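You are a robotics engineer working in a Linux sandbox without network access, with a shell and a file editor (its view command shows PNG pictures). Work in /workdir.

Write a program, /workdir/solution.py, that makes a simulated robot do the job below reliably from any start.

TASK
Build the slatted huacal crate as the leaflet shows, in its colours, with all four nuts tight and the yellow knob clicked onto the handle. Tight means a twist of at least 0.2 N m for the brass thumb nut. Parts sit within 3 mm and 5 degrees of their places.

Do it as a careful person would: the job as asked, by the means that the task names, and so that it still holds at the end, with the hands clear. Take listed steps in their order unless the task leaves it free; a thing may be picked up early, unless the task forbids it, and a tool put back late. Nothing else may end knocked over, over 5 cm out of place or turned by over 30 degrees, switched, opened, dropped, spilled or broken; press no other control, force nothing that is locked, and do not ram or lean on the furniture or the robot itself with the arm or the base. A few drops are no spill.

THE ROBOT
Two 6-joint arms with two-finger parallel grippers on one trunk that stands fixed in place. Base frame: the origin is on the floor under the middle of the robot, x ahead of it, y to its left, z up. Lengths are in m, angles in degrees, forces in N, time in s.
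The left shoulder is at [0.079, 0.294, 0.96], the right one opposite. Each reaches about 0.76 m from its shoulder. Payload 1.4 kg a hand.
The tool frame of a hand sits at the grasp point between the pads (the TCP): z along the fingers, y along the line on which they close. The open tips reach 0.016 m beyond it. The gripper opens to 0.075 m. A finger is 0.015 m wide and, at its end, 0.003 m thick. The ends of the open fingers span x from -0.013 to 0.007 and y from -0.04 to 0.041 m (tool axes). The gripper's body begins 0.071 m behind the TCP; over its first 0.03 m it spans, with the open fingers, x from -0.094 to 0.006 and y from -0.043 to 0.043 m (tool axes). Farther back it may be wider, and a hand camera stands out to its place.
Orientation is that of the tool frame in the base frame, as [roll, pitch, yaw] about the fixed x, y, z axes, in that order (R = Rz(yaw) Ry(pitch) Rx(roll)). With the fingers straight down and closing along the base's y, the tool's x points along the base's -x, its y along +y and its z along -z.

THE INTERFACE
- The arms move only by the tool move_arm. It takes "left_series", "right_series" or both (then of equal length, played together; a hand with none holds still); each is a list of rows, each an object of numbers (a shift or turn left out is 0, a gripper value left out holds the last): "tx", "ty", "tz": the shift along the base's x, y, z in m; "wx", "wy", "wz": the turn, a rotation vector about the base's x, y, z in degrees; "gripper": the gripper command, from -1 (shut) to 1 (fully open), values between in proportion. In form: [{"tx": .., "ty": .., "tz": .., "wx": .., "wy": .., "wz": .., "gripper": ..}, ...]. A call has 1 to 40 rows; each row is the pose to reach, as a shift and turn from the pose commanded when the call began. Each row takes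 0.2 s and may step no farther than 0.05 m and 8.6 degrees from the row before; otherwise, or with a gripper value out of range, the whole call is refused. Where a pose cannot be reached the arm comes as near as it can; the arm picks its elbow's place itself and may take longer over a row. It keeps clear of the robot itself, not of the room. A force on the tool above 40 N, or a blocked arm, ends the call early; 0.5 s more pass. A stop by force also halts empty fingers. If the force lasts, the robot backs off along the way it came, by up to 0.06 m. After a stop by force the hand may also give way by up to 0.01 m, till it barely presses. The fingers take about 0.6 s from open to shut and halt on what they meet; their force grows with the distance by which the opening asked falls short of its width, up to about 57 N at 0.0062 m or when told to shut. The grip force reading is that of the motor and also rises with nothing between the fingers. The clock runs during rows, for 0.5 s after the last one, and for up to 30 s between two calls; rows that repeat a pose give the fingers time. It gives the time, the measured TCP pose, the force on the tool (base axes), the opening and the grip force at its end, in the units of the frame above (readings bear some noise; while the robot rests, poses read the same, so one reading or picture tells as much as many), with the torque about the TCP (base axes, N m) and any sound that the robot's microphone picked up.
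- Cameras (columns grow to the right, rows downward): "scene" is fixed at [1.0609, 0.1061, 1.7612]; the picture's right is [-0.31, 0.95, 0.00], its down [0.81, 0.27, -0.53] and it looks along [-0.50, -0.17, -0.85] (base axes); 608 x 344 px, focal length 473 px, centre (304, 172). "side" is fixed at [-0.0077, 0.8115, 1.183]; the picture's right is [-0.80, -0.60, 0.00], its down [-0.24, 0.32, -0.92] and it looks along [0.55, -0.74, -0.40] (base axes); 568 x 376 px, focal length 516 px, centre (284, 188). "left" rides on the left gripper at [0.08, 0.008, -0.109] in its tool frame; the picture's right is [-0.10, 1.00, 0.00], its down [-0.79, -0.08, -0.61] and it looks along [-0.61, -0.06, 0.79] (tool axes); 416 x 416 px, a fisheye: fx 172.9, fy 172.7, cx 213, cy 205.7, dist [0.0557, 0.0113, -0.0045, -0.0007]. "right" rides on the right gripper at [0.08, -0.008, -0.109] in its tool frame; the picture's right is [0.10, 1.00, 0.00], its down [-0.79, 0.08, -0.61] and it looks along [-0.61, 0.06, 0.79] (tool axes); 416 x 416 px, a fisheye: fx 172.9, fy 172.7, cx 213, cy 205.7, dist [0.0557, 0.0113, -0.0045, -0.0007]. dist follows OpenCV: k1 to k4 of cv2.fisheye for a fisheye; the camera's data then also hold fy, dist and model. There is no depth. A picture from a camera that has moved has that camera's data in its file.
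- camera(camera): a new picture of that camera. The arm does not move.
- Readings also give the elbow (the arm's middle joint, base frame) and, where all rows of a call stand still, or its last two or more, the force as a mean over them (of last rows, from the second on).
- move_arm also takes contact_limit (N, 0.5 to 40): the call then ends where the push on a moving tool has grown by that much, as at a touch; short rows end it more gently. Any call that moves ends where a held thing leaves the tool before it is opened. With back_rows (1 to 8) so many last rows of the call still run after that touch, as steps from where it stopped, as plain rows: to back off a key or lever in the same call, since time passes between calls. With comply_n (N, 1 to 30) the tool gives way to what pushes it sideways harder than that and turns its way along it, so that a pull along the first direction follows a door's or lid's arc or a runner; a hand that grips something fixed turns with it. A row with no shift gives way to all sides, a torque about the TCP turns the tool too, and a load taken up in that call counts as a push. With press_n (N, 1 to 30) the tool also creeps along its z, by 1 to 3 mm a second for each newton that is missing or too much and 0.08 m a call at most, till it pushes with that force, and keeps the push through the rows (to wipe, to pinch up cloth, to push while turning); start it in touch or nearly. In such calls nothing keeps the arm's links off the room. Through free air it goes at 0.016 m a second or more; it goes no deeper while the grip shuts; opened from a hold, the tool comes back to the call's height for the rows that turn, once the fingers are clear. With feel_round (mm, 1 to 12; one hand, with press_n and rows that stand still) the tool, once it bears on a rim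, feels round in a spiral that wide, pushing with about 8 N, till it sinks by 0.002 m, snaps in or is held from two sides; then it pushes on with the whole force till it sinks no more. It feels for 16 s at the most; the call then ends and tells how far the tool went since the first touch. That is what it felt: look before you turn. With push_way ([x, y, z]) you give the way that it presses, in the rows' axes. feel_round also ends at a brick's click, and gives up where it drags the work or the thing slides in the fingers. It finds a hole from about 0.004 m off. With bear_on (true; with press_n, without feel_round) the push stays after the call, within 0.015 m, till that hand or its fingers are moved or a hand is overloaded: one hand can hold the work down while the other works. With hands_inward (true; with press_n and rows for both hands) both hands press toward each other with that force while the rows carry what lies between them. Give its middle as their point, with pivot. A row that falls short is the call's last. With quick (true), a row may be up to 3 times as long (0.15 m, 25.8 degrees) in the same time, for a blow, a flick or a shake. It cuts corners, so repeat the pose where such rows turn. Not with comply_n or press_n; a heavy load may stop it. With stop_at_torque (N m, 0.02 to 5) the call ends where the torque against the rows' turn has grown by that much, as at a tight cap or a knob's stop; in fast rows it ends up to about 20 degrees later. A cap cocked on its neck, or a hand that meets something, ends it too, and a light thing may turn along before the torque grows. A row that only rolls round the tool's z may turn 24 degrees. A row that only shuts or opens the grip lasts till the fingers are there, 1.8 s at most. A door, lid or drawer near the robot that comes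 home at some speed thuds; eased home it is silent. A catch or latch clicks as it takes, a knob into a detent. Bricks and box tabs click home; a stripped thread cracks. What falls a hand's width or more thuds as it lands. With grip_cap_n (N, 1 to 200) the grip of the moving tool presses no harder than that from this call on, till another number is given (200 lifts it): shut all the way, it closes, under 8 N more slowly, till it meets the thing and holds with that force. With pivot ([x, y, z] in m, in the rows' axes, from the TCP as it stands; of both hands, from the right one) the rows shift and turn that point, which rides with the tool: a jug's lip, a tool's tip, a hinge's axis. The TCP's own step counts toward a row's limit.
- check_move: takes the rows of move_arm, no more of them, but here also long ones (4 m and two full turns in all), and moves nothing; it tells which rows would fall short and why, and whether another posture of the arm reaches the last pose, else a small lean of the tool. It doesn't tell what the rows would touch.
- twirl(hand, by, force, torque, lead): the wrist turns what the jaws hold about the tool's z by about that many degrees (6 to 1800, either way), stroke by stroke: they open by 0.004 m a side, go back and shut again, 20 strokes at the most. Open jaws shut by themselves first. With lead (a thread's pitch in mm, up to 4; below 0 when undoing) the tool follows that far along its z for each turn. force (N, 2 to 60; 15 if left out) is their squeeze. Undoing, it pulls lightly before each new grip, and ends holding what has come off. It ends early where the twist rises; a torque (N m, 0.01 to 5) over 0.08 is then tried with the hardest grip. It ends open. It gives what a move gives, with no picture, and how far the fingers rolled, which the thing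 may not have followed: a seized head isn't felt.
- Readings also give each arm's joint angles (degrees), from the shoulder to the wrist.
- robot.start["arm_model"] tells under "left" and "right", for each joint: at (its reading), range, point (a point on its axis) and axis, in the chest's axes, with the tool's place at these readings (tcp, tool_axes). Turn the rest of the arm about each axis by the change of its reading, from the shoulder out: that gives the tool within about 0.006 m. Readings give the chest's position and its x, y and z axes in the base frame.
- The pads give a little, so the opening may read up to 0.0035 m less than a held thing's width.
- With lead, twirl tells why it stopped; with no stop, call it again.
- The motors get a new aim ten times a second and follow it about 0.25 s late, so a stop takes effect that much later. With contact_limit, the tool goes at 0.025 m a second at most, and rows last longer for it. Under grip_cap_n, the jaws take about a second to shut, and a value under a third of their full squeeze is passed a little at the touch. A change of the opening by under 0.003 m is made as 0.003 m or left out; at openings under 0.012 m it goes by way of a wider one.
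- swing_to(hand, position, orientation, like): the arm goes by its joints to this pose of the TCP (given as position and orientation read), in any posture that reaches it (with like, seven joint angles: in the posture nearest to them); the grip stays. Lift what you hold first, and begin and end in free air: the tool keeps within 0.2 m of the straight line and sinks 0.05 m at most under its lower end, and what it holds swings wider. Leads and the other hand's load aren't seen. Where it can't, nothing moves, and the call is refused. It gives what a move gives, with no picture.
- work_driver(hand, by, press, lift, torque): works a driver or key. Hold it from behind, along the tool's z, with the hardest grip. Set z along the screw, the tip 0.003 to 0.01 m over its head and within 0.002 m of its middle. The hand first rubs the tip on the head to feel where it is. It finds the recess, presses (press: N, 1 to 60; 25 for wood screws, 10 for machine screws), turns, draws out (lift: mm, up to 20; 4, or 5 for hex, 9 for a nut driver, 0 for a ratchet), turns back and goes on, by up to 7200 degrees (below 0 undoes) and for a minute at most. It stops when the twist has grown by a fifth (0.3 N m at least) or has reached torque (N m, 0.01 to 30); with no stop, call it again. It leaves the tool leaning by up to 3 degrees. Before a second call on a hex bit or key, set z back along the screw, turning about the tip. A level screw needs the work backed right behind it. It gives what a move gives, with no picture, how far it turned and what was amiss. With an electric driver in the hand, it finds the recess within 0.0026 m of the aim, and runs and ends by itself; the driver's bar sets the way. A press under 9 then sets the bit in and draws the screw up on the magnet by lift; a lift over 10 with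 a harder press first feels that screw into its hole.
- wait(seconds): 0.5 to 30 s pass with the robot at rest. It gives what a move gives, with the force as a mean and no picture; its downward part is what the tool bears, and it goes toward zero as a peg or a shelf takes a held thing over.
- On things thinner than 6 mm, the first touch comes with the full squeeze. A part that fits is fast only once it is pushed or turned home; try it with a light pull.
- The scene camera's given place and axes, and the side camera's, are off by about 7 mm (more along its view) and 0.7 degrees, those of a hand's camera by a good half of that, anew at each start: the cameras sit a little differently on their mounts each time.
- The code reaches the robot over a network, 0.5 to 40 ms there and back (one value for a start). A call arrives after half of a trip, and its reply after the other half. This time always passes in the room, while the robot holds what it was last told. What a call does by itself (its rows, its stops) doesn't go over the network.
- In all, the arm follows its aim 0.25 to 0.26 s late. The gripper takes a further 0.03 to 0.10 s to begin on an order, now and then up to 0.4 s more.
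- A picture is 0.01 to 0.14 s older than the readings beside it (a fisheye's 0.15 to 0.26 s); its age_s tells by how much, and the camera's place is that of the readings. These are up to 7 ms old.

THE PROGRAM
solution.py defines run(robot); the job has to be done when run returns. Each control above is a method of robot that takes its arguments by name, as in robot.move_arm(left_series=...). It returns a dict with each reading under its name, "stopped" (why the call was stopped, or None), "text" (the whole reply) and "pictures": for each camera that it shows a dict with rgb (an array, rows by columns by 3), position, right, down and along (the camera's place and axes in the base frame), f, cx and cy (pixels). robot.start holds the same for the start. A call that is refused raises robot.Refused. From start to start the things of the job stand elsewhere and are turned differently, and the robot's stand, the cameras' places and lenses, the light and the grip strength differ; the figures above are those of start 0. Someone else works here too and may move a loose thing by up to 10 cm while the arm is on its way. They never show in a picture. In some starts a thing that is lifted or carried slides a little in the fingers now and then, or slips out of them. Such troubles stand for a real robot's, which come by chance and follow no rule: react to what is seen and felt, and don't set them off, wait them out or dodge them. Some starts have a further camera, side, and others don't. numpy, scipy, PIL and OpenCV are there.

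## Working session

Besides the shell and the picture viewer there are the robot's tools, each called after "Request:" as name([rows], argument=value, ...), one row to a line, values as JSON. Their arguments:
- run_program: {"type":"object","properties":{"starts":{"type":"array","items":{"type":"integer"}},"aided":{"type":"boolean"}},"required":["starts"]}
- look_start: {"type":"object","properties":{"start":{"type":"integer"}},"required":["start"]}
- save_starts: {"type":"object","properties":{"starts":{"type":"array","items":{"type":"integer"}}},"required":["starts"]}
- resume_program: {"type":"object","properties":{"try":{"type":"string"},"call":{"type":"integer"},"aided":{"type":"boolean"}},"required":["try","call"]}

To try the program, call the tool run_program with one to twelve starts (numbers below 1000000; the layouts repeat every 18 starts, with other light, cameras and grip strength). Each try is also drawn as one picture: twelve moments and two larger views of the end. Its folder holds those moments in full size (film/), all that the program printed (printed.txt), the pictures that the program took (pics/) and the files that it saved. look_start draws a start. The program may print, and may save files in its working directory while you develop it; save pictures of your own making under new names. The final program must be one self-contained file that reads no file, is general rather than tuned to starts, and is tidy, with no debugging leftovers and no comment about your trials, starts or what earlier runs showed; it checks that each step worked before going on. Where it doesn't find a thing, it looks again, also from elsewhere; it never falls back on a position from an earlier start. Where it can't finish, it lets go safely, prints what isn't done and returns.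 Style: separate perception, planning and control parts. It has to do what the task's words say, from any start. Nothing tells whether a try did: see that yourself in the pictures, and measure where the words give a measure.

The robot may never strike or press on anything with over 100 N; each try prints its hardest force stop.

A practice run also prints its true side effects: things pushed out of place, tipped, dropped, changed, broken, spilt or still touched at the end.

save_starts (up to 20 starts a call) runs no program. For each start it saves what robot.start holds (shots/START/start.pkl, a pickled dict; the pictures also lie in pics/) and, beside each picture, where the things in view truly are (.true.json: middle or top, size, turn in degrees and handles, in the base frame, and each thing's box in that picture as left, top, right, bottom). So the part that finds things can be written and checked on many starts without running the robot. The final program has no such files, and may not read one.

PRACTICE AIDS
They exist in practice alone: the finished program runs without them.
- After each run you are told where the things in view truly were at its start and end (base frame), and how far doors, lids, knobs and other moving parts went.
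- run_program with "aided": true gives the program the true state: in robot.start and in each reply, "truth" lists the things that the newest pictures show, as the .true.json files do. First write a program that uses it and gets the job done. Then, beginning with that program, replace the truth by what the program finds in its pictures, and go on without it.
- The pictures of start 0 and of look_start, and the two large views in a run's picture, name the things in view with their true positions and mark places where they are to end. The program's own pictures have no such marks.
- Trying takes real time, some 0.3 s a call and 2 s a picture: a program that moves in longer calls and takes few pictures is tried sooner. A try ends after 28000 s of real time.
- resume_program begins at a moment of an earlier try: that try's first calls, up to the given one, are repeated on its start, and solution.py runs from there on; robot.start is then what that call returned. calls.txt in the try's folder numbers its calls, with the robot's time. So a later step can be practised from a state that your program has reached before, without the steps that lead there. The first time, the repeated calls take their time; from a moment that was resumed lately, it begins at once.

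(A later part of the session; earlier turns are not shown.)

```bash
cd /workdir; for r in 024_start2 023_start5 023_start3 023_start2; do echo == $r; awk '/^rod /{p=1} /^knob/{p=0} p' runs/$r/dev.txt | grep -E "rod |over|peck|seen|at \[|home|SETB|load" | cut -c1-130 | head -70; done
```

```text
== 024_start2
rod right t 2432.5
      load 60/69 60/69 [ 0.1 -0.4  0.3] [ 0.   0.2 -0.3]
    over [-5.  -6.8 26.1]
      load 62/65 62/65 [-0.  -0.3  0.6] [ 0.  -0.4 -0.1]
    over [1.5 0.8 6.6]
      load 61/64 61/64 [ 0.  -0.1  0.7] [ 0.  -0.3 -0.1]
    over [ 2.7 -0.3  2.6]
      load 56/61 56/61 [ 0.  -0.1  0.5] [ 0.  -0.2 -0. ]
    over [ 2.9 -0.7 -0.1]
      load 52/62 52/62 [-0.   0.   0.2] [-0.  -0.1 -0.1]
    over [-0.9 -0.3 -0.4]
      load 54/61 54/61 [-0.  -0.   0.1] [ 0.  -0.1  0. ]
    peck [0. 0.] [-8.2 -2.5  0.1] [ 0.6 -4.6 -0.1]
      load 70/82 70/82 [-0.1  0.6  2.1] [ 0.  -1.2  0.3]
      seen [-3.8 -0.8  1. ]
    peck [1.7 0. ] [  0.7  -1.  -11.9] [-0.2  0.1 -0.3]
      load 73/80 73/80 [-0.  -0.   1.4] [-0.  -0.6  0. ]
      seen [  4.2  -0.5 -12.4]
      load 54/57 54/57 [ 0.  -0.   0.8] [-0.  -0.4 -0. ]
      at [  3.8   0.8 146.5] [ 0.8 -1.2  0.1]
      load 52/53 52/53 [0.1 0.1 0. ] [ 0.   0.1 -0.1]
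      at [ 2.7 -0.5 86.9] [-0.6 -0.6  0.4]
      load 53/55 53/55 [ 0.  -0.1  0.1] [ 0.  -0.1 -0. ]
      at [ 2.  -2.7 36.9] [-0.6 -0.8  0.2]
    over [ 2.  -2.7  4.9]
      load 50/52 50/52 [ 0.  -0.3  0.4] [ 0.  -0.2 -0.1]
    over [ 1.8  0.3 -1. ]
      load 48/51 48/51 [ 0.  -0.   0.5] [-0.  -0.2  0. ]
    over [ 1.4 -0.9  0.1]
      load 49/50 49/50 [ 0.  -0.1  0.2] [ 0.  -0.1 -0.1]
    over [ 1.9  0.1 -1.8]
      load 48/49 48/49 [ 0.  -0.1  0. ] [ 0. -0. -0.]
    over [ 1.1 -0.2 -0. ]
      load 46/49 46/49 [0.  0.1 0.3] [-0.  -0.1  0. ]
    peck [0. 0.] [-5.3 -0.7 -1.1] [-0.5 -4.3  2.9]
      load 48/53 48/53 [-0.   0.5  0.9] [-0.  -0.5  0.3]
      seen [-3.4  0.5 -0.3]
    peck [1.7 0. ] [-1.  -1.5 -8.3] [-0.6 -0.8  0.5]
      load 50/54 50/54 [-0.  -0.   1.1] [-0.  -0.6  0. ]
      seen [ 1.7 -1.6 -8.5]
      load 53/59 53/59 [-0.   0.1  1.5] [-0.  -0.6  0. ]
      home [-1.  -1.6  2. ] [-1.8 -3.5  1.9]
    at [-0.6 -0.2  1.5]
      load 13/19 13/19 [-0.8 -0.1 -0. ] [ 0.  0. -0.]
    at [ 0.6  0.5 -0.7]
== 023_start5
rod right t 2170.0
      load 10/11 10/11 [ 0.  -0.1  0.3] [0.  0.1 0.1]
    over [ 2.5 -1.9 22.3]
      load 7/12 7/12 [-0.   0.2 -0.1] [-0.  -0.  -0.1]
    over [ 2.6 -1.   7.9]
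      load 6/12 6/12 [-0.   0.1 -0. ] [ 0.  0. -0.]
    over [-0.2  1.7 -1.4]
      load 7/13 7/13 [ 0.   0.1 -0.1] [ 0. -0. -0.]
    over [ 1.7 -0.3  1.6]
      load 7/12 7/12 [-0.  -0.2  0.1] [0.  0.1 0.2]
    over [-0.3 -0.2  1.6]
    peck [0. 0.] [ -4.    1.1 -10.3] [ 0.5 -0.2 -0.6]
      load 9/13 9/13 [-0.   0.  -0.1] [-0. -0. -0.]
      seen [-3.5  1.3 -9.7]
      load 9/13 9/13 [0. 0. 0.] [ 0. -0. -0.]
      at [ -4.2   1.6 148.7] [-1.6 -0.3 -0.6]
      load 10/13 10/13 [ 0.  -0.1  0. ] [ 0. -0.  0.]
      at [-2.9  1.3 89.3] [-1.  -0.7 -1. ]
      load 8/13 8/13 [-0.  -0.  -0.1] [ 0. -0.  0.]
      at [-5.1 -0.3 38.2] [-0.1 -0.9 -0.4]
    over [-5.1 -0.3  6.2]
      load 9/13 9/13 [-0.   0.1  0.2] [ 0.   0.  -0.1]
    over [-2.7 -0.4  3.2]
      load 7/13 7/13 [-0.  -0.1 -0.1] [-0.   0.   0.1]
    over [-1.3  1.4 -0.5]
      load 9/14 9/14 [-0.   0.1 -0. ] [-0.  -0.1 -0. ]
    over [-0.2  0.1 -1.6]
    peck [0. 0.] [-3.5  0.6 -7.9] [-0.9 -0.7 -1.6]
      load 10/18 10/18 [-0. -0. -0.] [-0. -0.  0.]
      seen [-3.2  0.4 -7.8]
      load 11/18 11/18 [-0.   0.   0.1] [ 0. -0. -0.]
      home [-3.6  0.5  1.5] [-0.8 -0.8 -1.7]
    at [ 0.2 -0.2 -0.4]
      load 11/16 11/16 [ 0.9 -0.   0. ] [0. 0. 0.]
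    at [ 0.  -0.1 -0.6]
== 023_start3
rod right t 2384.2
      load 11/13 11/13 [-0.   0.   0.1] [-0.   0.1 -0. ]
    over [ 2.2 -4.2 23.7]
      load 10/14 10/14 [-0. -0. -0.] [0. 0. 0.]
    over [-1.8  2.   5.8]
      load 15/16 15/16 [ 0.   0.1 -0.2] [-0.   0.  -0.1]
    over [-0.9 -0.3 -1.1]
      load 12/15 12/15 [-0.  0. -0.] [-0.   0.1 -0. ]
    over [1.  0.3 0.3]
      load 15/15 15/15 [-0.   0.  -0.1] [-0.  0. -0.]
    over [ 0.3 -0.5  0.6]
    peck [0. 0.] [ -0.7   0.2 -12.2] [ 1.7 -1.2 -0.2]
      load 13/16 13/16 [ 0.  -0.1 -0. ] [0.  0.  0.1]
      seen [ -0.7   0.2 -13.4]
      load 12/16 12/16 [-0.  -0.  -0.1] [0. 0. 0.]
      at [ -0.2  -0.6 148.5] [ 0.7 -0.6  0.1]
      load 10/15 10/15 [-0.   0.  -0.1] [ 0. -0. -0.]
      at [-0.7  2.2 87.4] [-0.7 -0.9  0.1]
      load 11/15 11/15 [-0.  -0.1 -0.1] [0.  0.  0.1]
      at [-0.3  1.  36.5] [-1.3 -0.7 -0.1]
    over [-0.3  1.   4.5]
      load 13/16 13/16 [-0.   0.1 -0.2] [ 0.  -0.  -0.1]
    over [-0.3  0.6 -0.2]
    peck [0. 0.] [ -2.1   0.  -10.2] [-1.  -0.6 -0.2]
      load 9/18 14/24 [ 2.5 -0.1 22.3] [  0.  -12.1  -0.1]
      seen [44.3  0.2 -6.9]
      load 9/23 24/39 [ 2.   0.1 10.4] [-0.  -6.5 -0.1]
      home [17.4 -0.7  5.9] [-0.8 -4.  -0.7]
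SETBACK 1578 the rod sticks in the eyes
rod right t 2450.0
      load 23/41 23/41 [0.  0.2 0.1] [ 0.   0.1 -0. ]
SETBACK 1599 the floor part is not where it was
rod right t 2477.7
      load 22/41 22/41 [ 0.   0.  -0.1] [0.  0.  0.1]
    over [-1.5  0.1 21. ]
      load 21/42 21/42 [ 0.  -0.  -0.1] [0. 0. 0.]
    over [0.2 8.8 4.3]
      load 21/42 21/42 [ 0.   0.  -0.1] [-0.  0.  0.]
    over [-0.8 -0.   2.7]
      load 22/42 22/42 [ 0.   0.2 -0. ] [ 0. -0.  0.]
    over [-2.8 -0.2  3.2]
      load 21/42 21/42 [ 0.1  0.1 -0.1] [-0.  -0.   0.1]
    over [-3.7  0.1  3.9]
      load 23/41 23/41 [ 0. -0. -0.] [-0. -0.  0.]
    peck [0. 0.] [-17.2  -1.5   7.8] [-1.4 -9.   0.1]
      load 24/45 24/45 [ 0.   0.2 -0.3] [-0.  -0.2  0. ]
      seen [-18.9  -2.7  10.5]
    peck [1.7 0. ] [-15.9  -3.6   7.6] [ -1.7 -11.2   0.3]
      load 26/45 26/45 [ 0.   0.1 -0.3] [-0.  -0.1  0.2]
      seen [-16.9  -3.2  11. ]
    peck [-1.7  0. ] [-20.6  -2.8   8.4] [ -2.4 -12.4  -0.1]
      load 27/46 27/46 [ 0.  -0.  -0.4] [ 0.  -0.2  0.1]
      seen [-20.5  -2.9   8.7]
    peck [-0.8  1.5] [-17.7  -1.5   6.7] [ -0.9 -13.3   0.3]
      load 28/47 28/47 [ 0.  -0.2 -0.5] [-0.  -0.1 -0. ]
      seen [-18.7  -2.5   7.5]
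    peck [ 0.8 -1.5] [-15.4  -3.6   5.7] [ -2.6 -13.9   0.9]
      load 27/47 27/47 [-0.  -0.1 -0.4] [-0.  -0.1 -0.1]
      seen [-16.1  -4.2   8. ]
    peck [-0.8 -1.5] [-15.9  -3.1   6.5] [ -2.4 -12.8  -0.4]
      load 30/48 30/48 [-0.  -0.2 -0.4] [-0.  -0.  -0.1]
      seen [-16.2  -3.8   8.1]
    peck [0.8 1.5] [-14.3  -2.9   5.4] [ -1.5 -14.    0.5]
      load 29/47 29/47 [-0.  -0.3 -0.4] [-0.  -0.  -0.1]
      seen [-15.   -4.7   6.9]
    peck [3.4 0. ] [-12.1  -2.5   5.2] [ -0.8 -15.6   0.9]
      load 24/39 24/39 [-0.  -0.2 -0.4] [-0.  -0.  -0.1]
      seen [-12.4  -3.1   5.4]
    peck [-3.4  0. ] [-18.7  -0.6   4.9] [ -1.8 -14.4   0.6]
      load 22/43 22/43 [-0.  -0.1 -0.3] [-0.  -0.  -0.1]
== 023_start2
rod right t 2470.8
      load 7/13 14/28 [ 2.8 -0.1 23.7] [  0.  -11.1   0. ]
    over [52.4  0.  29.6]
      load 8/30 8/30 [-0.1  0.2 -1.6] [-0.  -0.6 -0.1]
    over [0.4 0.7 2.5]
    peck [0. 0.] [-2.5 -1.4 -6.8] [-2.  -0.8  0.1]
      load 8/30 8/30 [-0.1  0.1 -1.5] [-0.  -0.6 -0.1]
      seen [-2.4 -1.9 -6.9]
      load 8/29 8/29 [-0.1  0.2 -1.8] [-0.  -0.7 -0.1]
      at [-36.5  -2.5 196. ] [ 0.7 -9.8  1. ]
      load 20/32 20/32 [-0.1  0.2 -2.2] [-0.  -0.8 -0.1]
      at [-70.  -11.3 190.3] [ -0.7 -18.6   3. ]
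      load 20/26 20/26 [ 0.  -0.6 -0.7] [-0.  -0.1  0.1]
      at [-87.2 -17.9 172.9] [ -1.6 -23.5   3.4]
    over [-87.2 -17.9 140.9]
SETBACK 1651 the right arm was stopped: stopped in row 7 (right hand): the arm was blocked; the commanded pose is now the measured
rod right t 2523.0
SETBACK 1656 there is no free way
rod right t 2533.1
SETBACK 1661 the floor part is not where it was
rod right t 2544.2
      load 15/34 22/42 [ 1.3  0.2 11.2] [-0.  -6.4 -0.3]
    over [27.6 -4.4 19.1]
      load 14/40 14/40 [ 0.   0.  -0.2] [-0.  -0.  -0.1]
    over [-3.5 -0.3 12.7]
      load 12/40 12/40 [ 0.   0.  -0.1] [ 0.   0.  -0.1]
    over [-0.8  0.1  5.7]
      load 10/40 10/40 [ 0.   0.1 -0.1] [ 0.  -0.  -0.1]
    over [-2.5  0.1  2. ]
      load 11/40 11/40 [ 0.   0.1 -0.2] [-0.  -0.  -0.1]
    over [ 0.5 -1.2  0.4]
      load 10/38 10/38 [ 0.   0.  -0.1] [-0. -0. -0.]
    peck [0. 0.] [-5.5 -1.3  1.4] [ 0.7 -3.5 -1. ]
      load 12/39 12/39 [ 0.   0.1 -0.1] [-0.  -0.  -0.1]
      seen [-6.8 -2.4  3.5]
    peck [1.7 0. ] [-4.8 -0.7  3.4] [ 0.7 -4.4  0.4]
      load 11/39 11/39 [ 0.   0.1 -0.2] [-0.  -0.1 -0.1]
      seen [-5.1 -0.7  3.7]
    peck [-1.7  0. ] [ -1.1  -0.7 -12.3] [1.  0.3 1. ]
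      load 18/41 18/41 [-0.   0.3 -0.2] [ 0.  -0.1 -0.1]
      seen [ -0.1   2.5 -14.1]
      load 24/44 24/44 [-0.  -0.3  0.2] [ 0.   0.  -0.1]
      at [  2.8  -1.4 143.7] [-0.7  0.2  0. ]
      load 15/42 28/36 [ 0.2 -0.   3.5] [0.  3.2 0.1]
      at [ 0.6 -0.7 85.4] [-0.3 -0.4 -0.5]
      load 7/27 14/47 [-17.5  -0.1  -0.7] [ 0.  -1.9  0.1]
      at [11.1 -5.  38.1] [-0.7 -1.9  2.2]
    over [11.1 -5.   6.1]
      load 8/26 8/26 [-0.  -0.2 -0.4] [-0.  -0.2  0.1]
    over [ 6.7 -4.6  5.9]
      load 3/19 7/22 [-8.4 -0.2 -0.6] [ 0.  -1.   0.2]
    over [-2.  -5.7  5.1]
      load 1/16 6/20 [-7.2 -0.2  1.7] [0.  3.1 0.2]
    over [-2.4  4.8 -0.7]
      load 2/18 7/20 [-7.2 -0.   1.8] [0.  3.1 0. ]
    over [2.6 1.6 2. ]
      load 2/17 6/26 [-8.6 -0.2 -0.6] [ 0.1 -1.1  0.2]
    peck [0. 0.] [-4.8 -5.3 -1.6] [ 0.2 -4.4  3.9]
      load 2/17 2/17 [ 0.  -0.1 -0. ] [-0.  -0.   0.1]
      seen [-4.1 -4.5 -0.9]
    peck [1.7 0. ] [-6.5 -4.6  0.8] [ 0.7 -3.4  2.5]
      load 2/17 2/17 [-0.  -0.1 -0. ] [-0.  -0.   0.1]
      seen [-6.1 -5.6  1.5]
    peck [-1.7  0. ] [-10.9  -0.3   1.6] [ 1.6 -3.9  0.4]
      load 0/18 0/18 [-0. -0. -0.] [ 0. -0.  0.]
      seen [-10.4   0.4   1.3]
    peck [-0.8  1.5] [ 2.4 -0.2 -8.6] [-0.2 -1.7  1.3]
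      load 3/22 13/30 [-8.4 -0.1 -0.5] [ 0.  -1.   0.1]
      seen [ 6.5 -1.2  0.1]
    peck [ 0.8 -1.5] [-2.6 -2.3 -0.4] [-0.4 -4.4  0.4]
```

```bash
cd /workdir; cat tmp/ed.py; cat src/e_detect.py; cat src/b_kinematics.py
```

```text
def sub(f,a,b,n=1):
    f='/workdir/src/'+f; s=open(f).read(); assert s.count(a)>=1,(f,a); open(f,'w').write(s.replace(a,b,n))
def span(f,a,b,new):
    f='/workdir/src/'+f; s=open(f).read(); i=s.index(a); j=s.index(b,i+1) if b else len(s); open(f,'w').write(s[:i]+new+s[j:])


# --------------------------------------------------------------------------------------
# Perception: finding parts by their colours
# --------------------------------------------------------------------------------------

# A typical colour, and the spread of log(R/G), log(B/G) and log(brightness) about it.
TINT = {'table': ((98, 128, 121), (0.07, 0.05, 0.3)), 'wood': ((208, 184, 124), (0.06, 0.08, 0.19)),
        'red': ((198, 76, 73), (0.24, 0.1, 0.24)), 'white': ((236, 246, 236), (0.06, 0.06, 0.16)),
        'green': ((84, 166, 92), (0.13, 0.15, 0.24)), 'blue': ((37, 64, 106), (0.12, 0.14, 0.45)),
        'rod': ((126, 88, 58), (0.09, 0.1, 0.28)), 'yellow': ((152, 131, 46), (0.1, 0.25, 0.45))}
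CELL = 0.003


@functools.lru_cache(1)
def tint_shares(view):
    """For each tint, how far each pixel belongs to it."""
    def features(rgb):
        c = np.log(rgb + np.float32(8))
        return c[..., 0] - c[..., 1], c[..., 2] - c[..., 1], np.log(rgb.sum(-1) / 3 + 1)

    seen, likeness = features(view.rgb), {}
    for name, (colour, spreads) in TINT.items():
        plain, bright = (features(np.minimum(np.float32(colour) * k, view.ceiling)) for k in (1.0, 1.25))
        lows, highs = np.minimum(plain, bright), np.maximum(plain, bright)
        highs[2] = plain[2]
        likeness[name] = np.exp(-0.5 * sum(((f - np.clip(f, low, high)) / np.float32(spread)) ** 2
                                           for f, low, high, spread in zip(seen, lows, highs, spreads)))
    total = sum(likeness.values()) + np.float32(0.004)
    return {name: value / total for name, value in likeness.items()}


def grid(xs, ys):
    return [(x, y) for x in xs for y in ys]


def stencil(kind):
    """A lying part's tint and height, points that should show that tint, and points around that should not."""
    if kind == 'floor':
        x, y = POST_X + DECK_RIM, POST_Y + DECK_RIM
        inside = grid(np.linspace(0.01 - x, x - 0.01, 8), np.linspace(0.01 - y, y - 0.01, 5))
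        outside = grid(np.linspace(-x, x, 8), (y + 0.012, -y - 0.012)) + grid((x + 0.012, -x - 0.012), np.linspace(-y, y, 6))
        return 'wood', DECK_TOP, inside, outside
    if kind in ROUND:
        ring = np.array([(math.cos(a), math.sin(a)) for a in np.arange(10) * math.pi / 5])
        return 'yellow', NUT_H, 0.008 * ring, 0.024 * ring
    if kind == 'rod':
        end = ROD_L / 2 - 0.007
        inside = grid(np.linspace(-end, end, 14), (0,)) + grid((-end,), (0.007, -0.007))
        outside = grid(np.linspace(0.03 - end, end - 0.04, 6), (0.016, -0.016)) + grid((end, end - 0.01), (0.011, -0.011))
        return 'rod', ROD_Z + 0.002, inside, outside + grid((end + 0.018, -end - 0.022), (0, 0))
    if kind == 'rest':
        end = REST_L / 2 - 0.008
        outside = grid(np.linspace(-end, end, 6), (0.03, -0.03)) + grid((end + 0.022, -end - 0.022), (0.014, -0.014))
        return 'wood', 0.008, grid(np.linspace(-end, end, 10), (0.014, -0.014)), outside
    half = POST_Y if kind in ('short', 'blue') else POST_X
    inside = grid(np.linspace(0.01 - half, half - 0.01, 10), (0.004, -0.004)) + grid((half + 0.007, -half - 0.007), (0.005, -0.005))
    sides = (half, half - 0.015, 0.015 - half, -half) if kind == 'blue' else np.linspace(-half, half, 6)
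    outside = grid(sides, (0.021, -0.021)) + grid((half + 0.024, -half - 0.024), (0.005, 0, -0.005))
    return 'wood' if kind == 'short' else kind, SLAT_H, inside, outside


def sightings(view, kind, reach, least=0.45):
    """Rough poses, best first, at which the picture looks like a part of this kind on the table."""
    tint, height, inside, outside = stencil(kind)
    xs, ys = (a[np.abs(a - c) < reach + 0.13]
              for a, c in zip((np.arange(0.05, 0.98, CELL), np.arange(-0.92, 0.92, CELL)), view.pose[:2, 3]))
    x, y = np.meshgrid(xs, ys, indexing='ij')
    uv = view.pixels(np.stack([x, y, np.full(x.shape, TABLE_Z + height)], -1))
    seen = view.sees(uv).astype(np.float32)
    share = view.sample(uv, tint_shares(view)[tint]) * seen
    near = np.hypot(x - view.pose[0, 3], y - view.pose[1, 3]) < reach
    size, stride = (25, 3) if kind == 'floor' else (11, 2) if kind == 'rest' else (5, 1)
    chosen = near & (cv2.blur(share, (size, size)) > (0.3 if kind in ('rod', 'rest') else 0.45))
    centres = np.argwhere(chosen)
    centres = centres[(centres % stride == 0).all(1) & (centres.sum(1) % 2 == 0)]
    if not len(centres):
        return []
    pad = 50
    share, unseen = np.pad(share, pad), np.pad(1 - seen, pad, constant_values=1)
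    spoil, width = (1.2 * share + 0.4 * unseen).ravel(), share.shape[1]
    yaws = np.radians(np.arange(0, 1 if kind in ROUND else 360 if kind == 'rod' else 180, 5))
    places = (centres + pad) @ (width, 1)
    scores = np.zeros((len(yaws), len(centres)))
    for row, yaw in zip(scores, yaws):
        a, b = (np.rint(np.array(p) @ rot_z(yaw)[:2, :2].T / CELL).astype(int) @ (width, 1) for p in (inside, outside))
        row[:] = (share.ravel()[places + a[:, None]] + 0.3 * unseen.ravel()[places + a[:, None]]).mean(0)
        hopeful = row > least
        row[hopeful] -= spoil[places[hopeful] + b[:, None]].mean(0)
    best, found = scores.max(0), []
    room = (0.1, 0.1) if kind == 'floor' else (0.018, 0.018) if kind in ROUND else (0.06, 0.016)
    while best.max() > least and len(found) < KIT[kind] + 4:
        k = best.argmax()
        T = pose((xs[centres[k, 0]], ys[centres[k, 1]], TABLE_Z), rot_z(yaws[scores[:, k].argmax()]))
        found.append(T)
        best[(np.abs((centres - centres[k]) * CELL @ T[:2, :2]) < room).all(1)] = 0
    return found


def looks_right(view, body, others):
    """Whether the body shows its own colour, its holes are dark and, lying loose, it has the table around it."""
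    tint, height, inside, outside = stencil(body.kind)
    eye = view.pose[:3, 3]

    def visible(points, owner):
        uv = view.pixels(apply(body.pose, points))
        return uv[view.sees(uv) & (cast(eye, view.rays(uv), [body] + others)[3] == owner)]

    def level(points, z):
        return np.column_stack([points, np.full(len(points), z)])

    def mean(uv, image, default):
        return view.sample(uv, image).mean() if len(uv) else default

    shares, luma = tint_shares(view), view.rgb @ LUMA
    own = visible(level(inside, height), 0)
    if len(own) < 0.4 * len(inside) or mean(own, shares[tint], 0) < 0.5:
        return False
    if mean(visible(level(1.15 * np.array(outside), 0), -1), shares['table'], 1) < 0.35:
        return False
    holes = [centre for centre, axis, _ in body.shape.holes if axis[2]]
    if body.kind == 'knob':
        return mean(visible([(0, 0, KNOB_H + KNOB_CAP_H)], 0), luma, 0) > 0.93 * mean(own, luma, 0)
    return not holes or mean(visible(holes, 0), luma, math.inf) < 0.88 * max(mean(own, luma, 0), 90 * (tint == 'blue'))


def overlap(a, b):
    """Whether two lying parts would take up the same room."""
    if {a.kind, b.kind} == {'rod', 'rest'}:
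        return False
    for one, other in ((a, b), (b, a)):
        points = apply(inv(other.pose) @ one.pose, np.pad(stencil(one.kind)[2], ((0, 0), (0, 1))))
        if (np.abs(points[:, :2]) < np.abs(other.shape.edges[:, :2]).max(0)).all(1).mean() > 0.25:
            return True
    return False


def find(view, kinds, known=(), reach=0.42):
    """The parts of these kinds that lie on the table in this view, apart from the known ones."""
    rated = []
    for kind in kinds:
        for T in sightings(view, kind, reach):
            body = Body(kind, T).may_slide(0.008, 0.08)
            if not any(overlap(body, other) for other in known):
                matched, expected = fit(view, [body], reaches=(6, 3, 2, 1.5), others=known).agreement()
                if matched[0] > max(0.5 * expected[0], 12):
                    rated.append((matched[0] * (matched[0] / expected[0]) ** 2, body))
    found = []
    for _, body in sorted(rated, key=lambda pair: -pair[0]):
        if not any(overlap(body, other) for other in found) and looks_right(view, body, found + list(known)):
            found.append(body)
    return found


def rough_slats(view):
    """The floor and the slats that a view clearly shows, free to follow its camera over the table."""
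    found = []
    for kind in dict.fromkeys(('floor',) + LAYERS):
        for T in sightings(view, kind, 0.35, 0.6)[:KIT[kind]]:
            body = Body(kind, T).may_slide(0.05, 0.15)
            if not any(overlap(body, other) for other in found):
                found.append(body)
    return found


def hues(rgb):
    """The number of the table's or slats' colour that each colour is nearest to, whatever its brightness."""
    def chroma(c):
        c = np.log(np.asarray(c, np.float32) + 8)
        return c[..., ::2] - c[..., 1:2]

    known = chroma([TINT[name][0] for name in ('table', 'wood', 'red', 'white', 'green', 'blue')])
    return ((chroma(rgb)[..., None, :] - known) ** 2).sum(-1).argmin(-1)


def hue_scores(view, body, steps):
    """How well the body and the table round it show their colours if it has slid by each of these steps (x, y, yaw)."""
    eye, corners = view.pose[:3, 3], body.shape.edges[:, :3]
    low, high = corners.min(0) - (0.025, 0.025, 0.01), corners.max(0) + (0.025, 0.025, 0)
    rays = unit(apply(body.pose, np.random.default_rng(0).uniform(low, high, (500, 3))) - eye)
    depth, _, colour, _ = cast(eye, rays, [body])
    points = eye + depth[:, None] * rays - body.position
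    near = norm(points[:, :2], axis=1) < body.shape.radius + 0.08
    points, expected = points[near], hues(colour[near])
    picture, scores = np.where(view.usable, hues(view.rgb), -1), []
    for part in np.array_split(steps, 1 + len(steps) // 400):
        xy = placed(part, points)
        uv = view.pixels(np.dstack([xy, np.broadcast_to(points[:, 2], xy.shape[:2])]) + body.position)
        column, row = np.moveaxis(np.clip(np.rint(uv).astype(int), 0, np.array(picture.shape[::-1]) - 1), -1, 0)
        seen = picture[row, column]
        scores.append(((seen == expected).sum(1) + 10) / ((seen >= 0).sum(1) + 30))
    return np.concatenate(scores)


def relocate(view, body):
    """The pose, up to a hand's width and more from where it was, at which a body best shows its colours."""
    copy = Body(body.kind, body.pose, body.shape)
    for distance, angle, count in ((0.13, 0.45, 11), (0.03, 0.2, 5), (0.008, 0.06, 3)):
        shifts = np.linspace(-distance, distance, 2 * count + 1)
        steps = np.stack(np.meshgrid(shifts, shifts, np.linspace(-angle, angle, 7)), -1).reshape(-1, 3)
        x, y, yaw = steps[(hue_scores(view, copy, steps) - 0.2 * norm(steps * (1, 1, 0.1), axis=1)).argmax()]
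        copy.pose = displaced(copy.pose, np.array([x, y, 0, 0, 0, yaw]))
    return copy

# --------------------------------------------------------------------------------------
# Kinematics
# --------------------------------------------------------------------------------------

class Chain:
    """Closed-form kinematics of one arm. Angles: swing, shoulder, elbow, wrist, side, roll."""

    OFFSET, UPPER, FORE_X, FORE_Z, WRIST, TOOL_X, TOOL_Z = 0.02, 0.264, 0.245, 0.06, 0.074, 0.044, 0.1663
    LOW = np.radians([-140.0, -35.0, 28.0, -88.0, -88.0, -118.0])
    HIGH = np.radians([140.0, 118.0, 175.0, 88.0, 88.0, 118.0])

    def __init__(self, base, mirror):
        self.base = np.asarray(base, float)
        self.mirror = mirror

    def frames(self, q):
        """Points on the six axes, the axes, and the tool's pose."""
        R = rot_z(q[0])
        points, axes = [self.base], [UP]
        p = self.base + R[:, 0] * self.OFFSET
        for angle, link in ((q[1], (0, 0, self.UPPER)), (q[2] - math.pi / 2, (self.FORE_X, 0, self.FORE_Z)),
                            (q[3] - math.pi / 2, (0, 0, -self.WRIST))):
            points.append(p)
            axes.append(R[:, 1])
            R = R @ rot_y(angle)
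            p = p + R @ link
        points += [p, p]
        axes.append(-R[:, 0])
        R = R @ rot_x(-q[4])
        axes.append(-R[:, 2])
        R = R @ rot_z(-q[5]) @ np.diag([-1.0, 1.0, -1.0])
        return np.array(points), np.array(axes), pose(p + R @ (self.TOOL_X, 0, self.TOOL_Z), R)

    def forward(self, q):
        return self.frames(q)[2]

    def inverse(self, T):
        """Joint angles for poses (..., 4, 4), elbow up; NaN where the arm is too short."""
        x, z = T[..., :3, 0], T[..., :3, 2]
        w = T[..., :3, 3] - self.TOOL_X * x - self.TOOL_Z * z - self.base
        swing = np.arctan2(w[..., 1], w[..., 0])
        c, s = np.cos(swing), np.sin(swing)
        z_out, z_side, z_up = z[..., 0] * c + z[..., 1] * s, z[..., 1] * c - z[..., 0] * s, z[..., 2]
        pitch = np.arctan2(-z_out, -z_up)
        side = -np.arcsin(np.clip(z_side, -1, 1))
        hinge = np.stack([np.cos(pitch) * c, np.cos(pitch) * s, -np.sin(pitch)], -1)
        roll = np.arctan2((hinge * T[..., :3, 1]).sum(-1), -(hinge * x).sum(-1))
        out = np.hypot(w[..., 0], w[..., 1]) - self.OFFSET + self.WRIST * np.sin(pitch)
        up = w[..., 2] + self.WRIST * np.cos(pitch)
        fore = math.hypot(self.FORE_X, self.FORE_Z)
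        with np.errstate(invalid='ignore'):
            bend = np.arccos((out ** 2 + up ** 2 - self.UPPER ** 2 - fore ** 2) / (2 * self.UPPER * fore))
        shoulder = np.arctan2(out, up) - np.arctan2(fore * np.sin(bend), self.UPPER + fore * np.cos(bend))
        elbow = bend + math.atan2(self.FORE_Z, self.FORE_X)
        return np.stack([swing, shoulder, elbow, wrap(pitch + math.pi - shoulder - elbow), side, roll], -1)

    def margin(self, q):
        """Least distance (radians) of a joint from its end; negative where out of reach."""
        return np.nan_to_num(np.minimum(q - self.LOW, self.HIGH - q).min(-1), nan=-1.0)


class ArmModel:
    """Where the tool truly is for given joint readings: the chain and its calibration."""

    def __init__(self, side):
        self.sign = 1 if side == 'left' else -1
        self.chain = Chain((0.06, 0.3 * self.sign, 0.96), -self.sign)
        self.set_errors(np.zeros(12))

    def set_errors(self, errors):
        """A shift and a turn of the arm's base, then the joints' offsets."""
        self.errors = errors
        self.base = displaced(pose(self.chain.base), errors[:6]) @ pose(-self.chain.base)
        self.drift = np.eye(4)

    def tool(self, q):
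        return self.drift @ self.base @ self.chain.forward(q + self.errors[6:])

    def joints(self, T):
        return self.chain.inverse(inv(self.drift @ self.base) @ T) - self.errors[6:]

    def margin(self, T):
        return self.chain.margin(self.joints(T))

    def swing(self, A, B, pace):
        """Poses after A up to B with all joints turning evenly."""
        a, b = self.joints(A), self.joints(B)
        step = difference(A, B)
        n = max(1, math.ceil(max(norm(step[:3]), 0.27 * norm(step[3:]), 0.2 * np.abs(b - a).max()) / pace))
        return np.array([self.tool(a + (b - a) * k / n) for k in range(1, n + 1)])

    def bearing(self, point):
        return math.atan2(point[1] - self.chain.base[1], point[0] - self.chain.base[0])

    def distance(self, point):
        return math.hypot(point[1] - self.chain.base[1], point[0] - self.chain.base[0])
```

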